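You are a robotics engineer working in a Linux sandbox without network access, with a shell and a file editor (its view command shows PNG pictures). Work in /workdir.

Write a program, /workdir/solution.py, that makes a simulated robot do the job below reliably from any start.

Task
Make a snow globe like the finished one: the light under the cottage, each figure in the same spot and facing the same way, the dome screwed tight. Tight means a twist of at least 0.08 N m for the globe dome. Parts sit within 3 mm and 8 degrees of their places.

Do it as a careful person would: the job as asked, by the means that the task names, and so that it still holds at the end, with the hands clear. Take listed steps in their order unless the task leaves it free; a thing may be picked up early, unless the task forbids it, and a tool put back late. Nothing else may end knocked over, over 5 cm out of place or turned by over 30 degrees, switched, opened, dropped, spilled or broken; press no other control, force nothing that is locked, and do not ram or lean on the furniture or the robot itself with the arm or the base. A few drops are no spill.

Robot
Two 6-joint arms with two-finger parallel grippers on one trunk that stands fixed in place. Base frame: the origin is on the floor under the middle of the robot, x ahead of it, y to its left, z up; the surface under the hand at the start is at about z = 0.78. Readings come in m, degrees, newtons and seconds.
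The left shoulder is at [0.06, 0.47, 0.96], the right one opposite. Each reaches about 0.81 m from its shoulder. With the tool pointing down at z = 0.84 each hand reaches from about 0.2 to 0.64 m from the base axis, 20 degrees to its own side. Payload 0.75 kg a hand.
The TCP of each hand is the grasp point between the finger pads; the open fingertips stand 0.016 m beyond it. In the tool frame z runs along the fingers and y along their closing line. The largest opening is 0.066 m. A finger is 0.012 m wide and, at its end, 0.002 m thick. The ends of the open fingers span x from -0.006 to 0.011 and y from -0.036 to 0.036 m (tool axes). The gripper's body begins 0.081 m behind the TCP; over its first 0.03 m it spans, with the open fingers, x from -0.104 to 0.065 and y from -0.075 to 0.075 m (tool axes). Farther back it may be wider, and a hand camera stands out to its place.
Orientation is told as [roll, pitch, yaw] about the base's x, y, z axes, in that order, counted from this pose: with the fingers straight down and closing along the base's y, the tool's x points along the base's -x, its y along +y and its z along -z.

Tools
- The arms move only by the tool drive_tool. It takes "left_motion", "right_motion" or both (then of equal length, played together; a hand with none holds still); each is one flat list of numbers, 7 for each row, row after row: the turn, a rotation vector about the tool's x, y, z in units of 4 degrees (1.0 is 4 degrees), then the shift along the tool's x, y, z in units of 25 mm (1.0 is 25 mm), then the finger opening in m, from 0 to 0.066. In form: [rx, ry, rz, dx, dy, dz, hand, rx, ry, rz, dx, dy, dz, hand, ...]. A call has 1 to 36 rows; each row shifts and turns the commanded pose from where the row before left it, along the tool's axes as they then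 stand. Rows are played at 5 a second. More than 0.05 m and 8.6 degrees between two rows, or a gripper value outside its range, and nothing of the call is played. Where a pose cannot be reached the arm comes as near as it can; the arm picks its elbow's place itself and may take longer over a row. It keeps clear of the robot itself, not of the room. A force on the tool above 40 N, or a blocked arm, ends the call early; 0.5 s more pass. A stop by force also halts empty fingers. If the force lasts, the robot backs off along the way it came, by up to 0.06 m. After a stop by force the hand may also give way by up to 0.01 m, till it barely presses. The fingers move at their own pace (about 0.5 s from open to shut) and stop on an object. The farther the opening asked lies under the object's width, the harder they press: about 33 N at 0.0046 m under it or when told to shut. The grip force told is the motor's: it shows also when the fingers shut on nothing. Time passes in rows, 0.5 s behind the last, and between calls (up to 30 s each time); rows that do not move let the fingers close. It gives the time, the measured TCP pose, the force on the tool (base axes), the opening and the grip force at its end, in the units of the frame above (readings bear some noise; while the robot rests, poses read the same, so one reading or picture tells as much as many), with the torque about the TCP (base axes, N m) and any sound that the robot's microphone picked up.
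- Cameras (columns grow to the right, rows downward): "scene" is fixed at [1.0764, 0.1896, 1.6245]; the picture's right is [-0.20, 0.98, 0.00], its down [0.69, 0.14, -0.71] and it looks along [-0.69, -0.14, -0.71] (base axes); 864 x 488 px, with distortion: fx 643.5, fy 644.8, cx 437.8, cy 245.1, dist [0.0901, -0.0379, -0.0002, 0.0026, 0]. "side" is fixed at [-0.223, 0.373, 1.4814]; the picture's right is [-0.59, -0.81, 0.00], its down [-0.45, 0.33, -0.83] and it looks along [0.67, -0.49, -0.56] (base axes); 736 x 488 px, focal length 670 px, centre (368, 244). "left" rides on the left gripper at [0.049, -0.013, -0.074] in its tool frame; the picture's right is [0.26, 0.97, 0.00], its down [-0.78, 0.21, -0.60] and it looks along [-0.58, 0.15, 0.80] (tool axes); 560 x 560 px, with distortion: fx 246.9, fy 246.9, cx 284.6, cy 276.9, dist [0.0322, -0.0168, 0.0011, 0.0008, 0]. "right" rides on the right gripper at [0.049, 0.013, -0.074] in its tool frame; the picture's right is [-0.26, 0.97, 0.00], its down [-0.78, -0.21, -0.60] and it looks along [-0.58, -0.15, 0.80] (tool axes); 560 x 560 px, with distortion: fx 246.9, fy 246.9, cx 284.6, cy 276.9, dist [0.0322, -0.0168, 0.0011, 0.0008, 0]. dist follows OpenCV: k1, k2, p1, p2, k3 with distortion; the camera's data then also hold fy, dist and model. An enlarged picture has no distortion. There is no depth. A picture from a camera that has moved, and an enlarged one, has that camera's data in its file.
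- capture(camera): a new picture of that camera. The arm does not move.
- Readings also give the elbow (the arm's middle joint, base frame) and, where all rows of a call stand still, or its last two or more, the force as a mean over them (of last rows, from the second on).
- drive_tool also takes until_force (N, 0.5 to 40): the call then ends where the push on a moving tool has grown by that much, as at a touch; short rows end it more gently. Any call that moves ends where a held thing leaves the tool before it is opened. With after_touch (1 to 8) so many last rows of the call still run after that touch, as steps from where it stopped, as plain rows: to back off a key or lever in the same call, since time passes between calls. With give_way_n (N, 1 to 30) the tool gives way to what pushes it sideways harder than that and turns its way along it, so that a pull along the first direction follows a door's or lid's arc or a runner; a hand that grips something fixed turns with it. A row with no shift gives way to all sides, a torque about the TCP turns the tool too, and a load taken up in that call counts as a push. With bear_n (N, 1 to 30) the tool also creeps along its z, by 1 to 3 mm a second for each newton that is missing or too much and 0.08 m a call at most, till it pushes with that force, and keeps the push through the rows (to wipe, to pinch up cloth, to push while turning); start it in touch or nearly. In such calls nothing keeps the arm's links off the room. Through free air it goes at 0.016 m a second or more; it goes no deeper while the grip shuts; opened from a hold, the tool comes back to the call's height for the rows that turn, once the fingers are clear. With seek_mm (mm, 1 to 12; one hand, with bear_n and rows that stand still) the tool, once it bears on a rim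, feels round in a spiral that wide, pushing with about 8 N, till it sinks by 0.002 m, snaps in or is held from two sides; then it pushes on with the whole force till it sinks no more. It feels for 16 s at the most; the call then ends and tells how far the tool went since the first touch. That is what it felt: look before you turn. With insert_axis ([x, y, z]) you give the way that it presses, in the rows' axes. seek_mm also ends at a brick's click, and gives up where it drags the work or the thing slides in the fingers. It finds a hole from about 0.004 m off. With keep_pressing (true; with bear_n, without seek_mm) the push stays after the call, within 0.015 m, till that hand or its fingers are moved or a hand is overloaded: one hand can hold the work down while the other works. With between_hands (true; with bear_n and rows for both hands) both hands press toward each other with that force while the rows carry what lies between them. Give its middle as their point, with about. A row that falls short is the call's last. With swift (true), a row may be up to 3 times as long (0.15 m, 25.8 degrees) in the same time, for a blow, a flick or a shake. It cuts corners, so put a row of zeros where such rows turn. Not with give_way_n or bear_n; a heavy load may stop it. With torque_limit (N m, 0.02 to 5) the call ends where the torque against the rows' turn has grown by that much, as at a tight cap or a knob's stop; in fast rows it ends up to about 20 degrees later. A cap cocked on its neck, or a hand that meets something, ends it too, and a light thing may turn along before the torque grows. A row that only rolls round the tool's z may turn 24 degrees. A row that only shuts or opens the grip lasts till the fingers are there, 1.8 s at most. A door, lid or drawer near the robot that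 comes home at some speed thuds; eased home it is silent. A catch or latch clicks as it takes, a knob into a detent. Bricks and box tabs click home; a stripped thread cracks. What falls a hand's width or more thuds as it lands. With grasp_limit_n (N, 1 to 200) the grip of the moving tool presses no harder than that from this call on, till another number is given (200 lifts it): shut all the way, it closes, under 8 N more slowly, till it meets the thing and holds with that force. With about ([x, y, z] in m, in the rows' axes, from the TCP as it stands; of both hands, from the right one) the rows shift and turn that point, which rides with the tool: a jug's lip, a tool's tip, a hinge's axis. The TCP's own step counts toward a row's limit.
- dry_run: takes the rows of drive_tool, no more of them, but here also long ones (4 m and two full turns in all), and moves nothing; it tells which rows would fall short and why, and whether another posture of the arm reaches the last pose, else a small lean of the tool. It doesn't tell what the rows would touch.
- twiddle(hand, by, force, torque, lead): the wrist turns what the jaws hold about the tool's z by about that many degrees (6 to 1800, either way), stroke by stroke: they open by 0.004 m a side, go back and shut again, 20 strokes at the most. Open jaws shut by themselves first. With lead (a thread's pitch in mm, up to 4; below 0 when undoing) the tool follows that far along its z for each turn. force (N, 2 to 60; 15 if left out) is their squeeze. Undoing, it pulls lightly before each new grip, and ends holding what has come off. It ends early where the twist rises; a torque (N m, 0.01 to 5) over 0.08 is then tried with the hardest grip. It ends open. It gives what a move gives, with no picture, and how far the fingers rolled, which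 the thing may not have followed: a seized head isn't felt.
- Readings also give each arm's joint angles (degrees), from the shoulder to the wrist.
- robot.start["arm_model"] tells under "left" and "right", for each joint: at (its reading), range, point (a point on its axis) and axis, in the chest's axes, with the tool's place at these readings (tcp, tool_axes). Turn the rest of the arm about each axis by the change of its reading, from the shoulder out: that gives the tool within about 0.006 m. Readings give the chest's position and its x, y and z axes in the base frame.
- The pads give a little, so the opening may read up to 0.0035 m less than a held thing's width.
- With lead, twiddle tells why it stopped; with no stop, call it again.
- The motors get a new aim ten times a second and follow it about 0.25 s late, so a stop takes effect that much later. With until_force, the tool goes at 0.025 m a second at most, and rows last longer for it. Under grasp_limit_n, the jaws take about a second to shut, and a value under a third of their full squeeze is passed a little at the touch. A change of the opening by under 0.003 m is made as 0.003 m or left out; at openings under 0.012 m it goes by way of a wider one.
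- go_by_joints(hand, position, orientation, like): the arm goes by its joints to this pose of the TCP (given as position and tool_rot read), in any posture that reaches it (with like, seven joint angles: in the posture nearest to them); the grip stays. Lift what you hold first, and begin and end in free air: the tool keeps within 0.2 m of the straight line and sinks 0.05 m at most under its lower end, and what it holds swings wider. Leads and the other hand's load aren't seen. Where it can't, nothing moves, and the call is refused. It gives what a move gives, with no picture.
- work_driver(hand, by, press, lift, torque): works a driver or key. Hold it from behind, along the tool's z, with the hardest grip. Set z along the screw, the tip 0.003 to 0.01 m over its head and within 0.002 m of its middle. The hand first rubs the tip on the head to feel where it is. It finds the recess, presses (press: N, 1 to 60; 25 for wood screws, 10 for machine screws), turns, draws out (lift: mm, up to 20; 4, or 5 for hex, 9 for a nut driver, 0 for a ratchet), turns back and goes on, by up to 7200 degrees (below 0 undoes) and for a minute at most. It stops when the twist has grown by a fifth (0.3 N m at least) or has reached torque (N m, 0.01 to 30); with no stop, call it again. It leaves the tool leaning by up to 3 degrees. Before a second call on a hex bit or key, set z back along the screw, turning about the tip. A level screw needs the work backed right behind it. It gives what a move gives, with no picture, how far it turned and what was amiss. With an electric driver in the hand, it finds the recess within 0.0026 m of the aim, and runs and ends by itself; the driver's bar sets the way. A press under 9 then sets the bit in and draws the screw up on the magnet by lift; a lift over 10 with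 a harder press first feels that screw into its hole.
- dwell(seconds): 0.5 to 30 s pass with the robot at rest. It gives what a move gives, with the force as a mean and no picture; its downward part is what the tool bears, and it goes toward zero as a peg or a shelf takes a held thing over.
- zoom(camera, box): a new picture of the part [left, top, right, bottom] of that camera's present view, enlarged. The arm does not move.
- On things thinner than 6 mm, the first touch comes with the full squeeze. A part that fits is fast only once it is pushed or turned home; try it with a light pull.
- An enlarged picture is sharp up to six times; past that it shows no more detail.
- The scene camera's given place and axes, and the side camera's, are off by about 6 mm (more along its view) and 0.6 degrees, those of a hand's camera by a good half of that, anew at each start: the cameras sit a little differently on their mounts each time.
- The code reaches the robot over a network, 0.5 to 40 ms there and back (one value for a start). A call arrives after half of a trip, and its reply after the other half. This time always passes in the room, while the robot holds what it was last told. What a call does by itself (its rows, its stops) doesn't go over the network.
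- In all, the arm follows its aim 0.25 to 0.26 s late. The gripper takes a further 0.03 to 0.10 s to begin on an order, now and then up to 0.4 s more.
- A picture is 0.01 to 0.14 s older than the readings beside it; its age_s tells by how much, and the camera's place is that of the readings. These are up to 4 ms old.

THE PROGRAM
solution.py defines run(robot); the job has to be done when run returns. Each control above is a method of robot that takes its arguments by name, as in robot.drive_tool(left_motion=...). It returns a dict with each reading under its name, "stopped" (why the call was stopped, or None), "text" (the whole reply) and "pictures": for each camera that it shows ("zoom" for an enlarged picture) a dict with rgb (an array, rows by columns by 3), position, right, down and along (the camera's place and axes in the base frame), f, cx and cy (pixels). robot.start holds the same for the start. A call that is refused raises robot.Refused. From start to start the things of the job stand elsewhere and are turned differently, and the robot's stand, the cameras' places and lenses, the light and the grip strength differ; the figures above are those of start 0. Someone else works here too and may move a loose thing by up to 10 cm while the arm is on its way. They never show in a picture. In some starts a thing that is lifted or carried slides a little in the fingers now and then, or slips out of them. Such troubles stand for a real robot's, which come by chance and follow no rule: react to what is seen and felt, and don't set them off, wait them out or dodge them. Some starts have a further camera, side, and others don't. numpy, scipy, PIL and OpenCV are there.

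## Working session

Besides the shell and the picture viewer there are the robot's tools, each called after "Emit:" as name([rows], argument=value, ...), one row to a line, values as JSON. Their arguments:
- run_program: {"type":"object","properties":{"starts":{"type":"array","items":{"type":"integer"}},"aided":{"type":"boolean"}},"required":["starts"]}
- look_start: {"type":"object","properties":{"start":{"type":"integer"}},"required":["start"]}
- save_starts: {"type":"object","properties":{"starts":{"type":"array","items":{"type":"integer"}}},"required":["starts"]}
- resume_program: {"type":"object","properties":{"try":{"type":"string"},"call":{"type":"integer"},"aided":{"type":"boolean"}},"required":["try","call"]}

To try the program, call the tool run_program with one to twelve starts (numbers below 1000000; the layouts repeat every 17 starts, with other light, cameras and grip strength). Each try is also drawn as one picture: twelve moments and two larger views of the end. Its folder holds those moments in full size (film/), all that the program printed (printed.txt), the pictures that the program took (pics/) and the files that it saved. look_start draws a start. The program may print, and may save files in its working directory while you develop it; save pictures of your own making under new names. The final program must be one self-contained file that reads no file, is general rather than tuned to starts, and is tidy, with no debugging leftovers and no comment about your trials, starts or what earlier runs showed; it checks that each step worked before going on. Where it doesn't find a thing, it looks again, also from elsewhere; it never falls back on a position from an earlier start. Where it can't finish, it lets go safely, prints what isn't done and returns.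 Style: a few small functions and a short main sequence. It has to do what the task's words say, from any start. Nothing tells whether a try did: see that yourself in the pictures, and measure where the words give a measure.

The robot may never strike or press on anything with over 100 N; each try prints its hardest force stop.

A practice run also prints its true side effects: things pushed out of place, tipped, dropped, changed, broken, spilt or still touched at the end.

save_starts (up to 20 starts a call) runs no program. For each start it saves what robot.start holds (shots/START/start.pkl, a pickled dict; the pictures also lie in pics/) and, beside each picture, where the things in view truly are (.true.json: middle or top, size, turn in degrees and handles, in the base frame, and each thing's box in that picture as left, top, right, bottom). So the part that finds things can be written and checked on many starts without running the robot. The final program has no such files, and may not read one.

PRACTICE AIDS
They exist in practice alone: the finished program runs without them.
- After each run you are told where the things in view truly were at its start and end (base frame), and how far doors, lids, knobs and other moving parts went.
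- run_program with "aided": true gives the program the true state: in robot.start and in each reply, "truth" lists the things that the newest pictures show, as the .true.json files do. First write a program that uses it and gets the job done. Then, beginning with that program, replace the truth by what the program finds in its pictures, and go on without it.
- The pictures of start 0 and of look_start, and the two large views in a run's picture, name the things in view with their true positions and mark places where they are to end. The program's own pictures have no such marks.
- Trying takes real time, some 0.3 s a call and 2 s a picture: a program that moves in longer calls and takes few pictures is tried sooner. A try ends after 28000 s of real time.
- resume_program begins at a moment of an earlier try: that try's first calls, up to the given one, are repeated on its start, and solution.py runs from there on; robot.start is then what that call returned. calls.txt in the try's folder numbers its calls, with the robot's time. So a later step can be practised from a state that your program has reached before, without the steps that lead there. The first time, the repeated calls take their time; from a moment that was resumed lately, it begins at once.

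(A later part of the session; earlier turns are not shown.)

View /workdir/runs/080_start317/film.png

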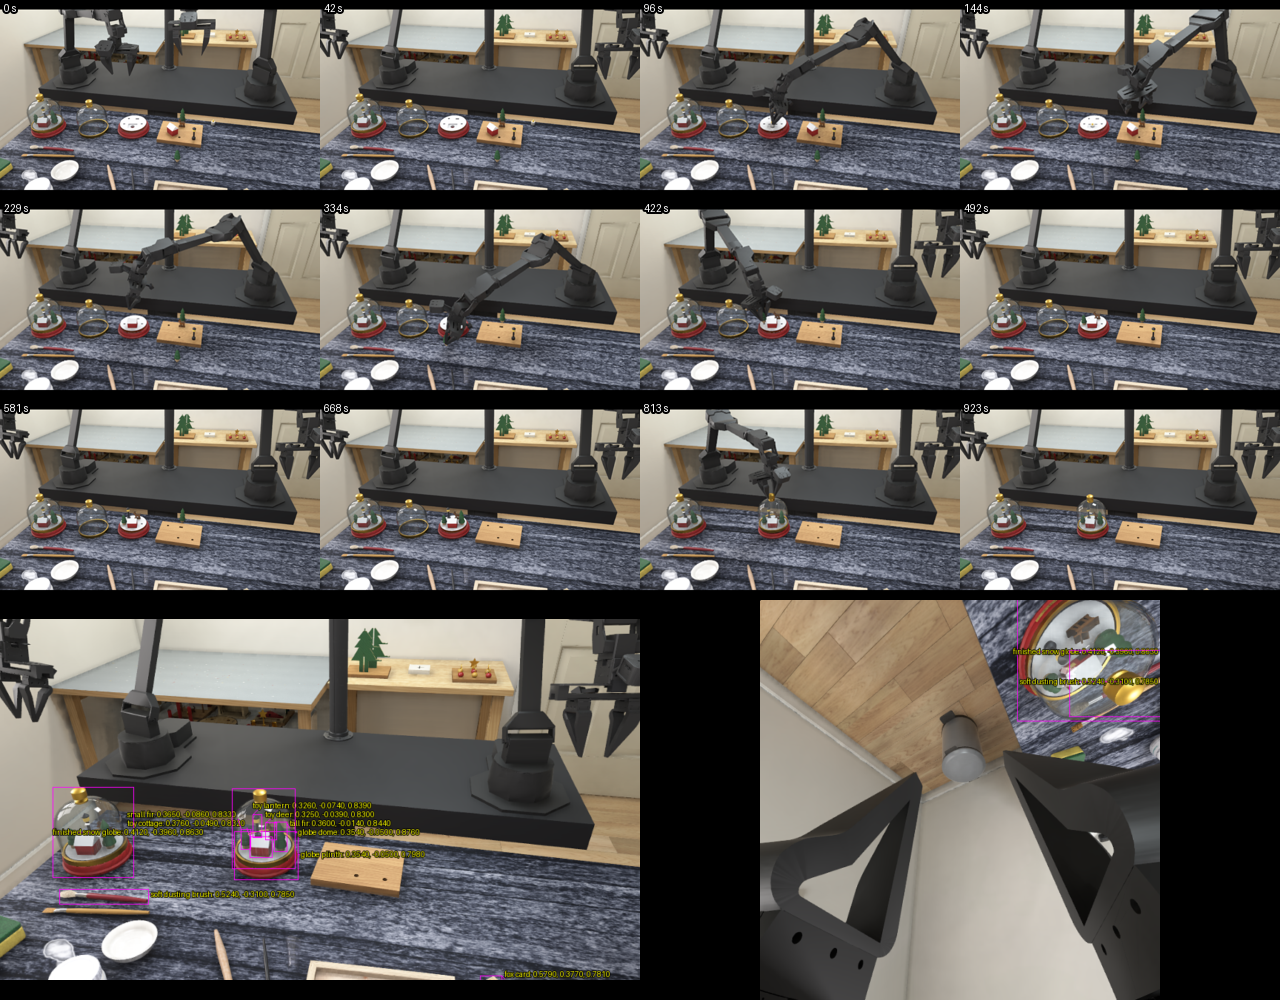

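```bash
cd /workdir && sed -n 260,760p solution.py
```

```text
        return self.tints[colour]


def enlarged(robot, camera, view, points, margin):
    """A new picture of the part of the camera's view that holds the points, with a margin (m) round them."""
    uv = view.pixels(points).clip(0, view.size)
    span = np.ptp(uv, axis=0) + 2 * margin / view.pixel_size(points.mean(0))
    half = view.size * np.clip((span / view.size).max(), 1 / 6, 1) / 2
    centre = ((uv.min(0) + uv.max(0)) / 2).clip(half, view.size - half)
    return robot.zoom(camera=camera, box=np.r_[centre - half, centre + half].round().tolist())["pictures"]["zoom"]


def pasted(pictures, size, scale):
    """One picture, enlarged by scale, made of several of the same camera."""
    whole = {key: value * scale if key in ("f", "cx", "cy") else value for key, value in pictures[0].items()}
    canvas = np.zeros((round(size[1] * scale), round(size[0] * scale), 3), np.uint8)
    for part in pictures:
        s = whole["f"] / part["f"]
        shift = [whole[c] - s * part[c] + (s - 1) / 2 for c in ("cx", "cy")]
        cv2.warpAffine(part["rgb"], np.c_[s * np.eye(2), shift], canvas.shape[1::-1], canvas, borderMode=cv2.BORDER_TRANSPARENT)
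    return {**whole, "rgb": canvas}


def grid(reach, step, a=X, b=Y):
    s = np.arange(-round(reach / step), round(reach / step) + 1) * step
    return (s[:, None, None] * a + s[:, None] * b).reshape(-1, 3)


def match(view, shape, poses, shifts, grain, others=()):
    """Of all the poses, each shifted in all the ways, the one whose outline best parts its colours from the rest."""
    best = 0.0, poses[0]
    for T in poses:
        points, out, _, colours, crease = shape.outline(T, view.eye, others)
        score, total, counted = np.zeros(len(shifts)), 0, view.shows(points) & ~crease
        for colour in set(colours[counted]):
            k = np.flatnonzero((colours == colour) & counted)
            weight, k = min(len(k), 40) ** 0.5, k[::len(k) // 40 + 1]
            inner, outer = (view.sample(view.tint(colour), points[k] + s * out[k] + shifts[:, None]) for s in (-grain, grain))
            contrast = np.sqrt((inner - outer) ** 2 @ np.ones(4, np.float32)).clip(max=1)
            score += weight * np.log(0.02 + (inner[..., 0] * (0.2 + 0.8 * contrast)).mean(1))
            total += weight
        if total and np.exp(score.max() / total) > best[0]:
            best = np.exp(score.max() / total), pose(shifts[score.argmax()]) @ T
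    return best


def edge_candidates(view, outline, reach):
    """For each outline point, offsets (m) of the picture's edges across it, and how well each suits."""
    points, out, along, colours, crease = outline
    pixel = view.pixel_size(points.mean(0))
    n = int(np.clip(reach / pixel, 4, 80)) + 3
    offsets = np.arange(-n, n + 1) * pixel
    across = points[:, None] + out[:, None] * offsets[:, None]
    rgb = np.mean([view.sample(view.rgb, across + s * pixel * along[:, None], cv2.BORDER_REPLICATE) for s in (-1.5, 0, 1.5)], 0)
    slope = norm(rgb[:, 2:] - rgb[:, :-2], axis=2) / np.sqrt(rgb[:, 1:-1].mean(2) + 20)
    before, mid, after = slope[:, 1:-3], slope[:, 2:-2], slope[:, 3:-1]
    shift = 0.5 * (before - after) / np.minimum(before - 2 * mid + after, -1e-6)
    sharp = (mid - 0.5 * (slope[:, :-4] + slope[:, 4:])).clip(0) * ((mid > before) & (mid >= after))
    tint = np.zeros(across.shape[:2])
    for colour in set(colours):
        tint[colours == colour] = view.sample(view.tint(colour), across[colours == colour])[..., 0]
    inner, outer = tint[:, :-6], tint[:, 6:]
    suits = np.where(crease[:, None], np.maximum(inner, outer), inner * (1 - 0.3 * outer))
    return offsets[3:-3] + pixel * shift.clip(-0.5, 0.5), sharp ** 2 / (sharp ** 2 + 0.3 ** 2) * (0.1 + 0.9 * suits), pixel


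def refine(view, shape, T, spread, reach=2 * MM, others=(), pivot=None):
    """Fit the shape's pose to the picture's edges. `spread` is how far T may be off (mm x 3, degrees x 3) at the pivot,
    or else at its origin. Gives the pose and the share of its outline that was found."""
    start, share, lever = T, 0.0, np.eye(6)
    lever[:3, 3:] = 0 if pivot is None else np.cross(np.eye(3), pivot - T[:3, 3]).T
    prior = lever.T @ np.diag((np.array(spread) * np.r_[MM, MM, MM, np.radians([1, 1, 1])]) ** -2.0) @ lever
    for width in reach * np.array([1, 0.6, 0.3, 0.12, 0.05]):
        outline = shape.outline(T, view.eye, others)
        outline = [a[view.shows(outline[0])] for a in outline]
        points, out, crease = outline[0], outline[1], outline[4]
        if (~crease).sum() < 12:
            return start, 0.0
        offsets, weight, pixel = edge_candidates(view, outline, 2 * width)
        J = np.c_[out, np.cross(points - T[:3, 3], out)]
        step, drift = np.zeros(6), step_to(start, T)
        for sigma in np.maximum(width * np.linspace(0.7, 0.35, 6), 0.8 * pixel):
            w = weight * np.exp(-0.5 * ((offsets - (J @ step)[:, None]) / sigma) ** 2)
            w /= (w.sum(1, keepdims=True) + 0.15) * (sigma + 0.1 * MM) ** 2 * len(points) / 100
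            step = np.linalg.solve(J.T @ (J * w.sum(1)[:, None]) + prior, J.T @ (w * offsets).sum(1) - prior @ drift)
        T = nudged(T, step)
        near = abs(offsets - (J @ step)[:, None]) < pixel + 0.15 * MM
        share = (weight * near).max(1)[~crease].mean()
    return T, share


def support(view, shape, T, others=()):
    """How well the picture bears out a pose: the length of the edges that are found in it, times their share."""
    outline = shape.outline(T, view.eye, others)
    if len(outline[0]) < 3:
        return 0.0
    offsets, weight, pixel = edge_candidates(view, outline, 0)
    lengths = norm(np.cross(outline[2], unit(outline[0] - view.eye)), axis=1)
    return ((weight * (abs(offsets) < pixel + 0.15 * MM)).max(1) @ lengths) ** 2 / lengths.sum()


# ---------------------------------------------------------------- finding things

Kind = collections.namedtuple("Kind", "colour grain least yaws lying")
KINDS = {  # telling colour, search step, the share that must be seen, yaws to try, and how else it may lie (turns about x and y)
    "plinth": Kind("white", 2.5 * MM, 0.28, range(0, 360, 6), []),
    "sample": Kind("gold", 2.5 * MM, 0.26, [0], []),
    "dome": Kind("gold", 2.5 * MM, 0.28, [0], []),
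    "board": Kind("wood", 3 * MM, 0.42, range(0, 180, 3), []),
    "cottage": Kind("red", 1.5 * MM, 0.5, range(0, 180, 10), [(137.4, 0), (85.6, 0), (0, 87.8)]),
    "tall fir": Kind("green", 1.5 * MM, 0.44, [0], [(0, 97.1)]),
    "small fir": Kind("green", 1.5 * MM, 0.44, [0], [(0, 99.9)]),
    "lantern": Kind("yellow", 1.2 * MM, 0.44, [0], [(0, 90)]),
    "deer": Kind("brown", 1.2 * MM, 0.44, range(0, 360, 10), [(90, 0), (-90, 0)]),
    "light": Kind("yellow", 1.2 * MM, 0.44, [0], [(0, 90)])}


def resting(name, xy, level, lying=(0, 0), yaw=0):
    """The pose of a thing that rests at this level with its middle over xy."""
    T = turn(Z, yaw) @ turn(X, lying[0]) @ turn(Y, lying[1])
    corners = place(T, SHAPES[name].corners)
    return pose([*(xy - place(T, SHAPES[name].middle)[:2]), level - corners[:, 2].min()]) @ T


def facing(view, T):
    """The cottage's pose, turned so that its window is on the side where it is seen; None if no long wall tells."""
    for U in (T, T @ turn(Z, 180)):
        window = place(U, np.array([7, -14, 14]) * MM + grid(4 * MM, MM, X, Z))
        if unit(window[0] - view.eye) @ U[:3, 1] > 0.22:
            pane, wall = (view.sample(view.tint(colour), window[None])[..., 0].mean() for colour in ("pane", "red"))
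            if pane > 0.3 or wall > 0.6:
                return U if pane > 0.3 else U @ turn(Z, 180)
    return None


def faced(name, view, T):
    """A thing's pose, put right if it is the cottage and the view shows it the other way round."""
    U = facing(view, T) if name == "cottage" else None
    return T if U is None else U


def spun(name, T, degrees):
    """The thing's pose turned about the upright through its middle."""
    middle = place(T, SHAPES[name].middle)
    return pose(middle) @ turn(Z, degrees) @ pose(-middle) @ T


# ---------------------------------------------------------------- arm kinematics

UPPER, FOREARM, HAND, WIDEST = 0.3059, 0.3, 0.2, 0.066
LIMITS = np.array([[-170, -170, 26, -130, 12, -168], [170, -11, 150, 130, 122, 168]])      # well inside the joints' ranges
SPAN = 0.5945                      # the wrist's distance from the shoulder with the elbow a little past its limit
DOWN = np.diag([-1.0, 1, -1, 1])
ALONG_HAND = pose(R=[[0, 0, 1], [0, 1, 0], [-1, 0, 0]])


def forward(shoulder, q):
    """The tool's pose for the angles (degrees) of waist, upper arm, elbow, forearm roll, wrist and hand roll."""
    return (pose(shoulder) @ turn(Z, q[0]) @ turn(Y, q[1]) @ pose(X * UPPER) @ turn(Y, q[2]) @ pose(X * FOREARM)
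            @ turn(X, q[3]) @ turn(Y, q[4]) @ turn(X, q[5]) @ pose(X * HAND) @ ALONG_HAND)


def inverse(shoulder, T):
    """The joint angles for one or many tool poses, and the wrist's distance from the shoulder."""
    wrist = T[..., :3, 3] - HAND * T[..., :3, 2] - shoulder
    span = norm(wrist, axis=-1)
    waist = np.arctan2(wrist[..., 1], wrist[..., 0])
    elbow = np.arccos(((span ** 2 - UPPER ** 2 - FOREARM ** 2) / (2 * UPPER * FOREARM)).clip(-1, 1))
    upper = -np.arcsin(wrist[..., 2] / span) - np.arctan2(FOREARM * np.sin(elbow), UPPER + FOREARM * np.cos(elbow))
    fore = Rotation.from_euler("ZY", np.stack([waist, upper + elbow], -1)).as_matrix()
    W = np.swapaxes(fore, -1, -2) @ T[..., :3, :3] @ ALONG_HAND[:3, :3].T
    q = [waist, upper, elbow, np.arctan2(W[..., 1, 0], -W[..., 2, 0]), np.arccos(W[..., 0, 0].clip(-1, 1)),
         np.arctan2(W[..., 0, 1], W[..., 0, 2])]
    return np.degrees(np.stack(q, -1)), span


def tool_pose(position, yaw, lean=0.0):
    """Fingers down, turned by yaw and leaning forward (away from the camera's side) by lean."""
    return pose(position) @ turn(Z, yaw) @ turn(Y, -lean) @ DOWN


# ---------------------------------------------------------------- one arm

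class Trouble(Exception):
    """A step did not work out."""


LAG = np.array([[-0.06, -1.6, -0.7, -0.05, -0.4, -0.06],    # command minus reading of a joint that turns down
                [0.06, 0.6, 0.45, 0.05, 0.25, 0.06]])       # and of one that turns up, in degrees
DOUBT = np.diag([1.0, 0.7, 0.7, 2.5, 2.0, 1.5]) ** 2        # how far the joints' readings may be off
GIVE = np.array([1, 1, 1, 3, 3, 3])                         # how soft the joints are, one against another


class Arm:
    """Steers one arm by its joints, making up for their friction and for the errors of their readings."""

    def __init__(self, robot, side):
        self.robot, self.side = robot, side
        chest = pose(robot.start["chest position"], np.transpose(robot.start["chest axes"]))
        self.base = place(chest, np.array(robot.start["arm_model"][side]["point"][1]))
        self.forget()
        self.way = np.zeros(6, int)
        self.trim = np.zeros(3)                                 # how far beyond a pose it has to aim
        self.opening = WIDEST
        self.load, self.held = None, None                       # the part in the fingers and its pose in the tool's frame
        self.note(robot.start)
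        self.aim = self.read.copy()
        self.lens = View(robot.start["pictures"][side])
        self.mount = inv(self.tool) @ self.lens.frame
        grey = box((0, 3, 6), np.array([-1, 1]) * (self.gap / MM / 2 + 11), range(-36, -15, 2)) * MM    # points on the fingers
        self.cast = np.median(self.lens.colours(place(self.tool, grey)), 0)

    def forget(self):
        """Drop all that calibration has taught."""
        self.shoulder = self.base.copy()                        # where it is in the scene camera's reckoning
        self.offsets, self.doubt = np.zeros(6), DOUBT.copy()    # true minus read joint angles, and their covariance
        self.camera_shift = np.zeros(3)                         # true minus given place, in tool axes
        self.ready = False

    def note(self, reply):
        R = Rotation.from_euler("xyz", reply[self.side + "_tool_rot"], degrees=True).as_matrix()
        self.read = inverse(self.base, pose(reply[self.side + "_position"], R) @ DOWN)[0]
        self.gap = reply[self.side + "_grip_width"]
        self.reply = reply

    @property
    def joints(self):
        return self.read + self.offsets

    @property
    def tool(self):
        return forward(self.shoulder, self.joints)

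    def solve(self, T):
        """The joint angles for a pose, which is drawn in toward the shoulder if it lies too far off."""
        wrist = T[:3, 3] - HAND * T[:3, 2] - self.shoulder
        share = np.sqrt(max(SPAN ** 2 - wrist[2] ** 2, 0.01)) / norm(wrist[:2])
        return inverse(self.shoulder, pose(wrist * [1, 1, 0] * min(share - 1, 0)) @ T)[0]

    def screens(self):
        """What the hand hides from its camera."""
        return [(fingers(self.gap), self.tool)] + ([(SHAPES[self.load], self.tool @ self.held)] if self.load else [])

    def play(self, aims, pace=1.0, **options):
        """Lead the command through these joint angles; a stop by the robot raises Trouble."""
        rows = []
        for aim in aims:
            line = [forward(self.shoulder, q) for q in np.linspace(self.aim, aim, 9)]
            steps = np.array([step_to(a, b) for a, b in zip(line, line[1:])])
            count = 8 * max(norm(steps[:, :3], axis=1).max() / 0.04, norm(steps[:, 3:], axis=1).max() / 0.14) / pace
            line = [forward(self.shoulder, q) for q in np.linspace(self.aim, aim, int(count) + 2)]
            for step in (inv(a) @ b for a, b in zip(line, line[1:])):
                rows.append([*np.degrees(rotvec(step)) / 4, *step[:3, 3] / 0.025, self.opening])
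            self.aim = np.array(aim)
        for k in range(0, len(rows), 36):
            motion = {self.side + "_motion": np.ravel(rows[k:k + 36]).tolist()}
            self.note(self.robot.drive_tool(**motion, **options))
            if self.reply["stopped"] or "out of reach" in self.reply["text"]:
                self.aim = self.read.copy()
                raise Trouble(f"the {self.side} arm was stopped: {self.reply['stopped'] or 'out of reach'}")

    def follow(self, path, pace=1.0):
        """Go from the first of these true joint angles through the rest, taking up each joint's friction before it turns."""
        aims, here = [], path[0] - self.offsets
        for there in np.clip(path[1:], LIMITS[0] - 4, LIMITS[1] + 4) - self.offsets:
            self.way = np.where(abs(there - here) > 0.03, there > here, self.way).astype(int)
            lag = LAG[self.way, range(6)]
            if abs(here + lag - (aims or [self.aim])[-1]).max() > 0.2:
                aims.append(here + lag)
            aims.append(there + lag)
            here = there
        self.play(aims + aims[-1:], pace)

    def glide(self, *stops, pace=0.4):
        """Go through these poses in straight lines."""
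        start = pose(self.trim) @ self.tool
        path = [self.solve(start)]
        for T in stops:
            T = pose(self.trim) @ T
            step = step_to(start, T)
            shares = np.linspace(0, 1, int(norm(step[:3]) / 0.02) + 2)[1:]
            path += [self.solve(nudged(start, s * step)) for s in shares]
            start = T
        self.follow(path, pace)

    def alight(self, T, within, tries=5, hop=6 * MM):
        """Come down to a pose in free air, again and again until the tool, or its load's foot, rests near enough to it."""
        for _ in range(tries):
            self.glide(raised(T, hop), T, pace=0.15)
            miss = ((T - self.tool) @ (self.held if self.load else pose()))[:3, 3]
            self.trim = (self.trim + 0.6 * miss).clip(-7 * MM, np.array([7, 7, 14]) * MM)
            if norm(miss * [1, 1, 0.45]) < within:
                return

    def press(self, depth):
        """Push straight down on what the tool rests on, as if to go this much deeper. Gives the joint angles aimed at."""
        here = self.solve(pose(self.trim) @ self.tool)
        lever = np.array([(self.tool - forward(self.shoulder, self.joints + e))[2, 3] for e in 0.1 * np.eye(6)]) / 0.1
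        there = here + depth * GIVE * lever / (GIVE @ lever ** 2)
        self.follow([here, there], pace=0.2)
        return there

    def nudge(self, shift):
        """Shift the command a little, keeping up whatever push it has."""
        self.play([self.solve(pose(shift) @ forward(self.shoulder, self.aim))] * 2, pace=0.05)

    def grip(self, opening, **options):
        self.opening = float(np.clip(opening, 0, WIDEST))
        self.play([self.aim] * 3, **options)

    def relax(self):
        """Stop pushing in any direction."""
        self.play([self.read + LAG.mean(0)])

    def look(self, points, margin):
        """A picture from the hand's camera, enlarged round the points."""
        camera = self.tool @ pose(self.camera_shift)
        self.lens.frame = camera @ self.mount
        view = View(enlarged(self.robot, self.side, self.lens, points, margin), self.cast)
        view.frame = camera @ inv(forward(self.base, self.read)) @ view.frame
        return view

    def find_fingers(self):
        """Learn where the camera truly sits from how it sees the fingers."""
        shots, fits = [], []
        for opening in (0.042, 0.054, WIDEST):
            self.grip(opening)
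            view = self.look(self.tool[None, :3, 3], 0.055)
            view.frame = inv(self.tool) @ view.frame
            shots.append((view, fingers(self.gap, 1)))
        spread, (right, down, along) = (4, 4, 4, 0.3, 0.3, 0.3), view.frame[:3, :3].T
        for shot, distance in itertools.product(shots, np.arange(-15, 16, 2.5) * MM):
            T = match(*shot, [pose(distance * along)], grid(12 * MM, MM, right, down), MM)[1]
            fits.append(refine(*shot, T, spread, 2 * MM)[0])
        best = max(fits, key=lambda T: sum(support(*shot, T) for shot in shots))
        self.camera_shift -= np.median([refine(*shot, best, spread, MM)[0][:3, 3] for shot in shots], 0)

    def calibrate(self, T):
        """Learn the joints' offsets from a thing, seen at pose T, that truly stands level on the table."""
        own = inv(self.tool) @ T
        miss = lambda q: (forward(self.shoulder, q) @ own)[[0, 1, 2], [2, 2, 3]] - [0, 0, TABLE]
        H = np.array([miss(self.joints + 0.1 * e) - miss(self.joints) for e in np.eye(6)]).T / 0.1
        self.doubt += 0.1 ** 2 * np.eye(6)
        gain = self.doubt @ H.T @ inv(H @ self.doubt @ H.T + np.diag([0.005, 0.005, 0.5 * MM]) ** 2)
        self.offsets -= gain @ miss(self.joints)
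        self.doubt -= gain @ H @ self.doubt
        return self.tool @ own


# ---------------------------------------------------------------- planning

RISE, PLAY = 85 * MM, 12 * MM      # how high the hand hovers over its work, and how much wider than a part it opens
RELAY = 6.0                        # what setting a part down on the way costs
ROUND = ("light", "tall fir", "small fir", "lantern", "dome")
GLASS = Shape(*[("glass", lathe((r, 0), (r, z), sides=18)) for r, z in ((61, 92), (52, 108), (38, 122))], spacing=99)
BODY = np.array([[x, y, -98, 19] for x in np.linspace(-88, 52, 6) for y in np.linspace(-58, 58, 5)]
                + [[0, 0, z, 42] for z in (-140, -170, -200)] + [[49, 0, -80, 20]]) * MM


class Room:
    """The things as a height map that tells how much free space there is beside any point."""

    def __init__(self, bodies, board):
        self.board = board
        self.big_things = [place(T, shape.corners) for shape, T in bodies if shape.radius > 50 * MM]
        prisms = [place(T, np.array(corners) * MM) for shape, T in bodies for _, corners in shape.pieces]
        height = np.full((900, 450), TABLE, np.float32)
        for corners in sorted(prisms, key=lambda c: c[:, 2].max()):
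            cv2.fillConvexPoly(height, cv2.convexHull(self.cells(corners)), round(corners[:, 2].max(), 3))
        self.levels = np.unique(height)
        self.gaps = np.array([np.uint8(2 * cv2.distanceTransform(np.uint8(height < level), cv2.DIST_L2, 3).clip(0, 125))
                              for level in [*self.levels, 9]])

    @staticmethod
    def cells(points):
        return np.round((points[..., :2] + [0, 0.9]) / (2 * MM)).clip(0, [449, 899]).astype(np.int32)

    def clearance(self, centres, radii, headroom):
        """The least gap (mm) beside any ball of each set of balls."""
        cell = self.cells(centres)
        level = np.searchsorted(self.levels, centres[..., 2] - radii - headroom)
        return (self.gaps[level, cell[..., 1], cell[..., 0]] - radii / MM).min(-1)


def arm_balls(arm, tools, gap, load=np.zeros((0, 3))):
    """Balls that cover fingers, hand, forearm and load at each of the tool's poses."""
    balls = [*BODY, *np.c_[load, np.zeros(len(load))]]
    for z in (16, 13, 9, 4, -2, -9, -17, -25, -40, -55, -70):
        a, b, c, d = (np.interp(-z, -FINGER[:, 0], column) for column in FINGER[:, 1:].T)
        r = (d - c) / 2
        balls += [np.array([x, side * (gap / MM / 2 + c + r), min(z, 16 - r), r]) * MM
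                  for x in np.linspace(a + r, b - r, 3) for side in (-1, 1)]
    balls = np.array(balls)
    waist, upper = np.radians(inverse(arm.shoulder, tools)[0][:, :2].T)
    elbow = arm.shoulder + UPPER * np.c_[np.cos(waist) * np.cos(upper), np.sin(waist) * np.cos(upper), -np.sin(upper)]
    wrist = tools[:, :3, 3] - HAND * tools[:, :3, 2]
    forearm = np.linspace(elbow, wrist, 7, axis=1)
    hand = balls[:, :3] @ tools[:, :3, :3].transpose(0, 2, 1) + tools[:, None, :3, 3]
    return np.concatenate([hand, forearm], 1), np.r_[balls[:, 3], [35 * MM] * 7]


def strain(arm, room, tools, gap, heights=(0, 1, 0.5, 0.25, 0.1)):
    """How awkward each tool pose is, with the way straight up from it; infinite where it cannot be had."""
    cost = np.zeros(len(tools))
    for height in heights:
        k = np.flatnonzero(np.isfinite(cost))
        poses = raised(tools[k], height * RISE)
        q = inverse(arm.shoulder, poses)[0] if len(k) else np.zeros((0, 6))
        slack = np.minimum(q - LIMITS[0], LIMITS[1] - q).min(1)
        cost[k[slack <= 0]] = np.inf
        k, poses, elbow, slack = (column[slack > 0] for column in (k, poses, q[:, 2], slack))
        if len(k) == 0:
            break
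        free = room.clearance(*arm_balls(arm, poses, gap), 0.5 * MM)
        awkward = 8 / (slack + 2) + ((52 - elbow).clip(0) / 9) ** 2 + 12 / free.clip(1)
        cost[k] = np.maximum(cost[k], np.where(free > 1.5, awkward, np.inf))
    return cost


def effort(arm, room, parts, tools, gap):
    """What it costs to work on a part at each pair of poses: by the hand's lean, the arm's strain and the camera's view."""
    lean = np.degrees(np.arctan2(-tools[:, 2, 0], -tools[:, 2, 2]))
    cost = np.where((abs(tools[:, 2, 1]) < 0.25) & (abs(lean) < 72), ((lean - 10) / 28) ** 2 + ((lean - 10) / 36) ** 4, np.inf)
    k = np.isfinite(cost)
    sightline = np.linspace((parts[k] + tools[k])[:, :3, 3] / 2, (tools[k] @ arm.mount)[:, :3, 3], 12, axis=1)
    cost[k] += strain(arm, room, tools[k], gap) + (3 - room.clearance(sightline, 0, 0)).clip(0) * 2
    return cost


def travel(arm, room, goal):
    """Swing the arm to the pose `goal`, no higher than it takes to pass over everything."""
    load = place(arm.held, SHAPES[arm.load].corners[::3]) if arm.load else np.zeros((0, 3))
    ends = [arm.joints, arm.solve(goal)]
    for height in np.arange(min(arm.tool[2, 3], goal[2, 3]), 1.2, 0.015):
        over = [arm.solve(raised(T, max(height - T[2, 3], 0))) for T in (arm.tool, goal)]
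        over = [(q + (end - q + 180) // 360 * 360).clip(LIMITS[0] - 4, LIMITS[1] + 4) for q, end in zip(over, ends)]
        tools = np.array([forward(arm.shoulder, q) for q in np.linspace(*over, 40)])
        if room.clearance(*arm_balls(arm, tools, max(arm.gap, arm.opening), load), 10 * MM).min() > 15:
            break
    arm.follow([ends[0], *np.repeat(over, 2, axis=0), ends[1]], pace=0.6 if arm.load else 1.0)
    arm.aim += 0.4 * (arm.read + LAG[arm.way, range(6)] - arm.aim)      # the reckoning of the command drifts otherwise


GRIPS = {  # the closing line's direction, the width across it, the pads' x and z (mm), the least lean, and how poor a hold it is
    "light": [(0, 16, 0, 13, 0, 0)],
    "cottage": [(90, 38, 0, 22, 0, 0), (0, 31, 0, 22, 0, 2), (90, 36, 0, 11, 0, 4)],
    "tall fir": [(0, 25.8, 0, 20, 0, 0), (0, 21.1, 0, 38.7, 0, 8)],
    "small fir": [(0, 21.8, 0, 20, 0, 0), (0, 17.9, 0, 31.3, 0, 8)],
    "lantern": [(0, 14, 0, 17, 0, 0)],
    "deer": [(0, 8, -1, 23, 0, 0), (0, 8, -1, 30, 0, 2), (90, 21, -1, 25, 60, 4)],
    "dome": [(0, 26.2, 0, 129, 0, 0)]}
Move = collections.namedtuple("Move", "arm grasp width start goal final")


def grasp_pose(x, z, yaw, lean, beyond=5, across=3):
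    """The tool's pose in a part's frame, with the finger tips reaching `beyond` mm past the point (x, 0, z)."""
    return tool_pose(np.array([x, 0, z]) * MM, yaw, lean) @ pose(np.array([-across, 0, beyond - 16]) * MM)


def grasps(name):
    """All the ways to hold a part: the tool's poses in its frame, the widths held, and how poor a hold each is."""
    flips = [0] if name in ROUND else [0, 180]
    rows = [(grasp_pose(x, z, yaw + flip, lean, beyond), width * MM, poorness + 2.0 * (beyond < 5))
            for yaw, width, x, z, least, poorness in GRIPS[name]
            for flip, lean, beyond in itertools.product(flips, range(-180, 180, 10), (5, 1.5)) if abs(lean) >= least]
    return [np.array(column) for column in zip(*rows)]


def spins(name):
    """The turns about its own axis that make no difference to a part."""
    return np.array([turn(Z, a) for a in (range(0, 360, 15) if name in ROUND else [0])])


def access(arm, room, name, rests):
    """For each resting pose and each grasp: the least cost, and which of the part's spins gives it."""
    holds, widths, _ = grasps(name)
    parts = (np.array(rests)[:, None] @ spins(name)).reshape(-1, 4, 4)
    costs = (effort(arm, room, parts, parts @ hold, width + PLAY).reshape(len(rests), -1) for hold, width in zip(holds, widths))
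    least, which = zip(*[(np.float32(cost.min(1)), np.uint8(cost.argmin(1))) for cost in costs])
    return np.transpose(least), np.transpose(which)


def relays(room, name, spacing=40 * MM):
    """Poses in which a part may be set down among the other things, or on the board, to be taken again in another way."""
    (near, right, _), (far, left, _) = np.percentile(np.vstack(room.big_things), [0, 100], axis=0)
    spots = list(box(np.arange(near + 0.02, far - 0.01, spacing), np.arange(right + 0.1, left + 0.1, spacing), [TABLE]))
    if room.board is not None and name != "dome":
        spots += list(place(room.board, box((-55, -27, 0, 27, 55), [0], [16]) * MM))
    ways = [(lying, yaw) for lying in [(0, 0), *KINDS[name].lying]
            for yaw in ([0] if name in ROUND and lying == (0, 0) else range(0, 360, 45))]
    rests = []
    for way in ways:
        span = norm(place(resting(name, np.zeros(2), 0, *way), SHAPES[name].corners)[:, :2], axis=1).max() / MM
        rests += [resting(name, spot[:2], spot[2], *way) for spot in spots if room.clearance(spot[None], 0, -2 * MM) > span + 15]
    return rests


def easiest(arm, room, goals):
    """Of these poses for the held part, the one that the arm brings it to most easily, or None."""
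    goals = (np.reshape(goals, (-1, 1, 4, 4)) @ spins(arm.load)).reshape(-1, 4, 4)
    cost = effort(arm, room, goals, goals @ inv(arm.held), arm.gap + PLAY)
```

```bash
cd /workdir && sed -n 760,1130p solution.py
```

```text
    cost = effort(arm, room, goals, goals @ inv(arm.held), arm.gap + PLAY)
    return goals[cost.argmin()] if np.isfinite(cost).any() else None


def plan(arms, room, name, start, seat, failed):
    """The first move of the easiest way that takes a part to its seat, by way of the table if need be; None if there is none.
    Grasps like those of the moves that have failed count as harder."""
    holds, widths, poorness = grasps(name)
    rests = [start, raised(seat, 5 * MM if name == "light" else 0)]
    for spacing, enough in (None, RELAY + 2), (40 * MM, np.inf), (17 * MM, np.inf):
        rests[2:] = relays(room, name, spacing) if spacing else []
        costs, which = (np.array(a) for a in zip(*[access(arm, room, name, rests) for arm in arms]))
        for move in failed:
            costs[arms.index(move.arm)] += 1.5 * ((holds * move.grasp)[:, :3, :3].sum((1, 2)) > 2.9)
        to_go = np.where(np.arange(len(rests)) == 1, 0, np.inf)
        for _ in range(4):
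            onward = costs + poorness + to_go[:, None]
            to_go[2:] = (costs + onward.min(1, keepdims=True)).min((0, 2))[2:] + RELAY
        total = costs[:, 0] + onward.min(1)
        if total.min() < enough:
            break
    if not np.isfinite(total.min()):
        return None
    a, g = np.unravel_index(total.argmin(), total.shape)
    n = onward[a, :, g].argmin()
    taken_at, left_at = spins(name)[which[a, [0, n], g]]
    return Move(arms[a], holds[g], widths[g], start @ taken_at, (seat if n == 1 else rests[n]) @ left_at, n == 1)


# ---------------------------------------------------------------- what is where

PARKED = {"left": np.array([10.0, -105, 105, 0, 75, 0]), "right": np.array([-15.0, -105, 105, 0, 75, 0])}


class Bench:
    """The two arms, and the shapes and poses of the things on the table."""

    def __init__(self, robot):
        self.robot = robot
        self.arms = [Arm(robot, side) for side in PARKED]
        self.scene = View(robot.start["pictures"]["scene"])
        self.cast = np.median(np.vstack([self.compare_colours(arm) for arm in self.arms]), 0)
        self.shapes, self.things, self.done = dict(SHAPES), {}, []
        self.failed = collections.defaultdict(list)     # for each part, the moves that went wrong
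        self.doubted = collections.defaultdict(list)    # for each thing, the poses in which it was thought to be, in vain

    def compare_colours(self, arm):
        """The scene camera's colour cast at each point of the table that the hand's camera shows too."""
        points = AREA[self.scene.shows(AREA) & arm.lens.shows(AREA)][::11]
        return self.scene.colours(points) / arm.lens.colours(points) * arm.cast

    def look(self, points, margin):
        """A picture from the scene camera, enlarged round the points."""
        return View(enlarged(self.robot, "scene", self.scene, points, margin), self.cast)

    def seat(self, name):
        return self.things["plinth"] @ pose(np.array(SEATS[name]) * MM)

    def covered(self):
        """Whether the dome lies on the plinth."""
        return {"dome", "plinth"} <= set(self.things) and norm((self.things["dome"] - self.seat("dome"))[:3, 3]) < 20 * MM

    def lose(self, name, why):
        self.doubted[name].append(self.things.pop(name))
        raise Trouble(f"the {name} {why}")

    def figures(self):
        """The parts that have been seated on the plinth, the dome aside."""
        return [name for name in self.done if name in SEATS and name != "dome"]

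    def count(self, done):
        """Take note of the steps that are done. The seated figures belong to the plinth's shape from then on."""
        self.done = done
        pieces = [(colour, np.add(corners, SEATS[name])) for name in self.figures() for colour, corners in SHAPES[name].pieces]
        self.shapes["plinth"] = Shape(*SHAPES["plinth"].pieces, *pieces, spacing=1.5)
        self.things = {name: T for name, T in self.things.items() if name not in self.figures()}

    def room(self, without=None):
        things = {name: T for name, T in self.things.items() if name != without}
        domed = {"dome": 0, "sample": 25 * MM}
        return Room([(self.shapes[name], T) for name, T in things.items()]
                    + [(GLASS, T @ pose(domed[name] * Z)) for name, T in things.items() if name in domed], things.get("board"))

    def screens(self, name, T, eye):
        """The other things that may hide some of a thing at pose T from the eye."""
        ray, near = place(T, self.shapes[name].middle) - eye, []
        for other, U in self.things.items():
            to_other = place(U, self.shapes[other].middle) - eye
            aside = to_other - ray * np.clip(to_other @ ray / (ray @ ray), 0, 1)
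            if other != name and norm(aside) < self.shapes[name].radius + self.shapes[other].radius:
                near.append((self.shapes[other], U))
        return near

    def park(self):
        for arm in self.arms:
            if abs(arm.joints - PARKED[arm.side]).max() > 8:
                travel(arm, self.room(), forward(arm.shoulder, PARKED[arm.side]))


# ---------------------------------------------------------------- searching the table

AREA = np.dstack(np.broadcast_arrays(*np.ogrid[0.17:0.69:0.002, -0.66:0.42:0.002], TABLE))
BOARD_HOLES = np.array([(0, 35), (0, -35), (55, -35), (-55, 35)]) * MM


def patch(name):
    """The points of a thing that bear its telling colour."""
    shape, colour = SHAPES[name], KINDS[name].colour
    return shape.points[(shape.colours == colour) & (shape.points[:, 2] > 0.1 * (colour == "gold"))]


def blobs(view, name):
    """The points at which the thing's telling colour stands out, the strongest first."""
    spots, sigma = AREA + Z * patch(name)[:, 2].mean(), 0.7 * patch(name).std(0).mean() / (2 * MM)
    tint = view.sample(view.tint(KINDS[name].colour), spots)
    near, wide = (cv2.GaussianBlur(tint, (0, 0), s) for s in (sigma, 3 * sigma))
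    heat = near[..., 0] * norm(near - wide, axis=2).clip(max=1)
    peaks = (heat == cv2.dilate(heat, np.ones((9, 9)))) & (heat > 0.02)
    return spots[peaks][np.argsort(-heat[peaks])]


def ray_at(eye, point, z):
    return eye + (point - eye) * (z - eye[2]) / (point[..., 2:] - eye[2])


def settle(bench, name, T, eye):
    """Slide a thing along the line of sight onto what bears it."""
    corners = place(T, SHAPES[name].corners)
    foot = np.r_[corners[corners[:, 2] < corners[:, 2].min() + 2 * MM, :2].mean(0), corners[:, 2].min()]
    pegged = name not in RIMS and T[2, 2] > 0.9
    for base, rise, bears in (("plinth", 31.5 if name == "dome" else 36, lambda p: norm(p) < 48 * MM or "dome" in bench.done),
                              ("board", 6, lambda p: pegged and norm(BOARD_HOLES - p, axis=1).min() < 4.5 * MM),
                              ("board", 16, lambda p: (abs(p) < [0.083, 0.061]).all())):
        there = ray_at(eye, foot, TABLE + rise * MM)
        if name in SEATS and base in bench.things and bears(place(inv(bench.things[base]), there)[:2]):
            return pose(there - foot) @ T
    return pose(ray_at(eye, foot, TABLE) - foot) @ T


def in_line(name, poses, eye, spot):
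    """The poses, moved over the table until the thing's telling colour is in line with the spot."""
    marks = np.array(poses)[:, :3] @ np.r_[patch(name).mean(0), 1]
    return [pose(ray_at(eye, spot, mark[2]) - mark) @ T for T, mark in zip(poses, marks)]


def unexplained(bench, eye, spots):
    """Those of the spots whose colour does not come from a thing that is known already."""
    for name, T in bench.things.items():
        hides = lambda shape, U: shape.hides(place(inv(U), eye), place(inv(U), ray_at(eye, spots, spots[:, 2:] - 15 * MM)))
        hidden = hides(SHAPES[name], T) & (name != "board")
        if name == "sample":
            hidden |= hides(GLASS, raised(T, 25 * MM))
        if name == "plinth":
            hidden &= norm(ray_at(eye, spots, TABLE + 36 * MM) - T[:3, 3], axis=1) > 0.06
            for part in bench.figures():
                hidden |= hides(SHAPES[part], bench.seat(part))
        spots = spots[~hidden]
    return spots


def taken(bench, name, T):
    """Whether another thing is known to stand just where this one would."""
    return any(norm((T - U)[:2, 3]) < 0.4 * min(SHAPES[name].radius, SHAPES[other].radius) and abs(T - U)[2, 3] < 20 * MM
               for other, U in bench.things.items() if other != "board")


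def apart(name, T, U):
    return norm((T - U)[:3] @ np.r_[SHAPES[name].middle, 1])


def examine(bench, name, view, poses, reach):
    """The share of a thing that is seen at its best fit near these poses, and that fit."""
    shape, grain = bench.shapes[name], KINDS[name].grain
    colours, T = match(view, shape, poses, grid(reach, 0.7 * grain), grain)
    T = settle(bench, name, T, view.eye)
    others = bench.screens(name, T, view.eye)
    T, share = refine(view, shape, T, (15, 15, 15, 0.5, 0.5, 6), 1.4 * grain, others)
    in_view = view.shows(shape.outline(T, view.eye, others)[0]).sum() / len(shape.outline(T, view.eye)[0])
    share = share * min(1.6 * in_view, 1) * min(colours / 0.35, 1) + 0.04 * (T[2, 2] > 0.9)
    T = settle(bench, name, T, view.eye)
    doubts = sum(apart(name, T, U) < 10 * MM for U in bench.doubted[name])
    return 0 if taken(bench, name, T) else share * 0.82 ** doubts, T


def stances(name):
    """The poses in which a thing may stand, and those in which it may lie."""
    return ([resting(name, np.zeros(2), TABLE, yaw=yaw) for yaw in KINDS[name].yaws],
            [resting(name, np.zeros(2), TABLE, way, yaw) for way in KINDS[name].lying for yaw in range(0, 360, 10)])


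def suspects(bench, name, view):
    """The few places in a wide view where a thing may be, the likeliest first."""
    shape, reach = bench.shapes[name], 1.2 * patch(name).std(0).max() + 8 * MM
    step, fits, places = max(1.4 * KINDS[name].grain, reach / 10), [], []
    view.tints.clear()
    spots = unexplained(bench, view.eye, blobs(view, name))[:6 if name in ("plinth", "board") else 30]
    for poses in filter(None, stances(name)):
        rough = [match(view, shape, in_line(name, poses[::2], view.eye, spot), grid(reach, step), step) for spot in spots]
        fits += [examine(bench, name, view, [spun(name, T, a) for a in (0, -5, 5, -10, 10)], 1.5 * step)
                 for _, T in sorted(rough, key=first)[-6:]]
        if any(share > 0.55 for share, _ in fits):
            break
    for share, T in sorted(fits, key=first, reverse=True):
        if share > 0.2 and all(apart(name, T, U) > shape.radius / 4 for U in places):
            places.append(T)
    return places[:4]


def find(bench, name, view, look):
    """Search a wide view for a thing, and take the place that enlarged pictures bear out best."""
    shape, best, found = bench.shapes[name], 0, None
    reach = max(4 * KINDS[name].grain, shape.radius / 4)
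    for T in suspects(bench, name, view):
        close, spot = look(place(T, shape.corners), reach + 14 * MM), place(T, patch(name).mean(0))
        groups = [in_line(name, poses[k:k + 6], view.eye, spot) for poses in stances(name) for k in range(0, len(poses), 6)]
        share, T = max((examine(bench, name, close, group, reach) for group in [[T], *groups]), key=first)
        if share > max(best, KINDS[name].least + 0.08 * (T[2, 2] < 0.9)):
            best, found = share, faced(name, close, T)
        if best > KINDS[name].least + 0.25:
            break
    return found


def viewpoints(bench):
    """Wide views of the table, each with its way to enlarge: the scene camera's, then the hands' from several places."""
    zoom = lambda points, margin: enlarged(bench.robot, "scene", bench.scene, points, margin)
    tiles = [tile[::5, ::5].reshape(-1, 3) for strip in np.array_split(AREA, 2) for tile in np.array_split(strip, 3, 1)]
    pictures = [zoom(np.vstack(tiles), 1.0)] + [zoom(tile, 30 * MM) for tile in tiles]
    yield View(pasted(pictures, bench.scene.size, 2.2), bench.cast), bench.look
    for arm, ys in zip(bench.arms, [(0.2, 0.05), (-0.15, -0.35)]):
        for y in ys if not arm.load else ():
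            spot = np.array([0.36, y, 1.03])
            travel(arm, bench.room(), tool_pose(spot, heading(spot - arm.shoulder), 30))
            yield arm.look(spot[None], 1.0), arm.look
        bench.park()


def survey(bench):
    """Bring the places of all things up to date. Once the dome is on, it stands for the whole globe."""
    bench.park()
    view = View(bench.robot.capture(camera="scene")["pictures"]["scene"], bench.cast)
    loose = ["dome"] if "dome" in bench.done else [name for name in KINDS if name not in bench.done]
    wanted = [name for name in loose if name not in (arm.load for arm in bench.arms) and not still_there(bench, name, view)]
    before = {name: bench.things.pop(name) for name in wanted if name in bench.things}
    for view, look in viewpoints(bench) if wanted else ():
        for name in wanted:
            T = None if name in bench.things else find(bench, name, view, look)
            if T is not None:
                moved = name not in before or apart(name, T, before[name]) > 4 * MM
                bench.things[name] = T if moved else before[name]
        if all(name in bench.things for name in wanted):
            break
    for name in set(wanted) - set(bench.things):
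        bench.doubted[name].clear()
    if "dome" in bench.done and "dome" in bench.things:
        bench.things.setdefault("plinth", pose(TABLE * Z))[:2, 3] = bench.things["dome"][:2, 3]


def still_there(bench, name, view):
    """Whether a thing is seen where it was last; a plinth is judged by the dome if that covers it."""
    if name not in bench.things:
        return False
    if name == "plinth" and bench.covered():
        name = "dome"
    T, grain = bench.things[name], 1.4 * KINDS[name].grain
    return match(view, bench.shapes[name], [T], grid(4 * MM, MM), grain, bench.screens(name, T, view.eye))[0] > 0.36


def astray(bench, look, screens=()):
    """The seated figures that an enlarged picture does not show in their places, though it should."""
    shape, T = bench.shapes["plinth"], bench.things["plinth"]
    view, yaws = look(place(T, shape.corners), 15 * MM), range(0, 360, 5) if "dome" in bench.done else range(-8, 9, 4)
    T = pose([*T[:2, 3], TABLE]) @ turn(Z, heading(T[:, 0]))
    screens, missed = [*screens, *bench.screens("plinth", T, view.eye)], set()
    T = match(view, shape, [T @ turn(Z, yaw) for yaw in yaws], grid(12 * MM, 1.5 * MM), 2 * MM, screens)[1]
    T = refine(view, shape, T, (15, 15, 15, 0.5, 0.5, 6), 2.5 * MM, screens)[0]
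    seats = {name: T @ pose(np.array(SEATS[name]) * MM) for name in bench.figures()}
    for name, seat in seats.items():
        part, others = SHAPES[name], [*screens, (SHAPES["plinth"], T), *((SHAPES[n], U) for n, U in seats.items() if n != name)]
        in_view = view.shows(part.outline(seat, view.eye, others)[0]).sum() / len(part.outline(seat, view.eye)[0])
        if in_view > 0.3 and refine(view, part, seat, (0.5, 0.5, 0.5, 0.7, 0.7, 2), MM, others)[1] < 0.24:
            missed.add(name)
    return missed


# ---------------------------------------------------------------- close looks

def sight(bench, arm, name, reach, spread=(5, 5, 2, 0.8, 0.8, 4), nudges=np.zeros((1, 6))):
    """Fit a resting thing in the hand's camera, and bring the arm's reckoning into line with it."""
    shape, grain, T = bench.shapes[name], KINDS[name].grain, bench.things[name]
    view = arm.look(place(T, shape.corners), reach + 4 * MM)
    others, fits = arm.screens() + bench.screens(name, T, view.eye), []
    for nudge in nudges:
        poses = [spun(name, nudged(T, nudge), a) for a in ((0, -4, 4, -8, 8) if reach > 10 * MM else [0])]
        found = match(view, shape, poses, grid(reach, min(grain, reach / 4)), grain, others)[1]
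        fits.append(refine(view, shape, found, spread, 1.4 * grain, others))
    found, share = max(fits, key=lambda fit: support(view, shape, fit[0], others))
    through_glass = name == "plinth" and (arm.load == "dome" or bench.covered())
    if share < (0.17 if through_glass else 0.25):
        if reach < 20 * MM:
            return sight(bench, arm, name, 20 * MM, spread)
        bench.lose(name, "is not where it was")
    if arm.load:
        check_hold(arm, (shape, found))
    camera, found = inv(arm.tool) @ view.frame, faced(name, view, found)
    if name in ("plinth", "board") and share > 0.45 and arm.load != "dome":     # the dome may tip the plinth
        found = arm.calibrate(found)
    slip = (T - found)[:3, 3] * [1, 1, 0]
    if norm(slip) < 15 * MM or not arm.ready:
        arm.shoulder += slip
        found = pose(slip) @ found
    bench.things[name] = found
    view.frame = arm.tool @ camera
    if T[:3, 0] @ found[:3, 0] < 0:
        raise Trouble(f"the {name} faces the other way")
    return view


def likeliest(view, shape, expected, starts, spread, others, pivot=None):
    """The best of the fits from these poses, with a liking for those that lie near the expected one."""
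    fits = [refine(view, shape, T, spread, 1.5 * MM, others, pivot) for T in starts]
    moved = lambda T: norm(place(T, shape.corners) - place(expected, shape.corners), axis=1).max()
    return max(fits, key=lambda fit: support(view, shape, fit[0], others) * max(1 - 30 * moved(fit[0]), 0.85))


def check_hold(arm, *nearby):
    """Fit the held part anew, in the tool's frame, as it may have slid or turned between the pads."""
    shape, T, pad, spread = SHAPES[arm.load], arm.held, pose(np.array([3, 0, 11]) * MM), (2, 2, 2, 3, 3, 3)
    view = arm.look(place(arm.tool @ T, shape.corners), 14 * MM)
    others = [(fingers(arm.gap), pose())] + [(other, inv(arm.tool) @ U) for other, U in nearby]
    view.frame = inv(arm.tool) @ view.frame
    if arm.load == "deer" and arm.gap < 12 * MM:        # its flat sides lie against the pads
        T, spread = nudged(T, np.r_[0, 0, 0, np.cross(T[:3, 1], Y) / T[1, 1]]), (2, 2, 2, 0.05, 3, 0.05)
    swung = lambda swings: np.array([pad @ turn(swing, 1) @ inv(pad) @ T for swing in swings])
    slid = [match(view, shape, poses, grid(10 * MM, MM, X, Z), MM, others)[1]
            for poses in np.split(swung(box([0], range(-16, 17, 4), [0])), 3)]
    ray = unit(place(T, shape.middle) - view.eye)
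    starts = [pose(d * MM * ray) @ U for U in (T, *slid) for d in (0, -3, 3)]
    if arm.load == "dome":                              # a slight swing takes its ring a long way
        starts += list(swung(grid(3.6, 1.2)))
    found, share = likeliest(view, shape, T, starts, spread, others, pad[:3, 3])
    if share < 0.15:
        raise Trouble(f"the {arm.load} is not seen between the fingers")
    arm.held = found


def check_seat(bench, arm, name):
    """See whether a part sits in its place; if so, count it in."""
    expected = lambda: raised(bench.seat(name), THREAD * (name == "dome"))
    bench.things[name] = expected()
    view, seat = sight(bench, arm, "plinth", 6 * MM), expected()
    others = arm.screens() + [(bench.shapes["plinth"], bench.things["plinth"])]
    starts = [raised(seat, height * MM) for height in (0, 2, 4, 8)]
    T, share = likeliest(view, SHAPES[name], seat, starts, (0.5, 0.5, 0.5, 0.7, 0.7, 2), others)
    bench.things[name] = faced(name, view, T)
    off = inv(seat) @ bench.things[name]
    straight = angle(off[:3, 2], Z) < 5 and (name in ROUND or angle(off[:3, 0], X) < 6)
    if share < 0.22:
        del bench.things[name]
    elif straight and max(norm(off[:2, 3]), off[2, 3]) < 2.4 * MM:
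        bench.count(bench.done + [name])
    return name in bench.done


def dome_is_on(bench, move):
    """Whether the dome lies on its thread already, where it cannot be lifted without the plinth."""
    if norm((move.start - bench.seat("dome"))[:2, 3]) > 15 * MM:
        return False
    move.arm.opening = WIDEST
    travel(move.arm, bench.room(), raised(move.start @ move.grasp, 30 * MM))
    sight(bench, move.arm, "plinth", 25 * MM)
```

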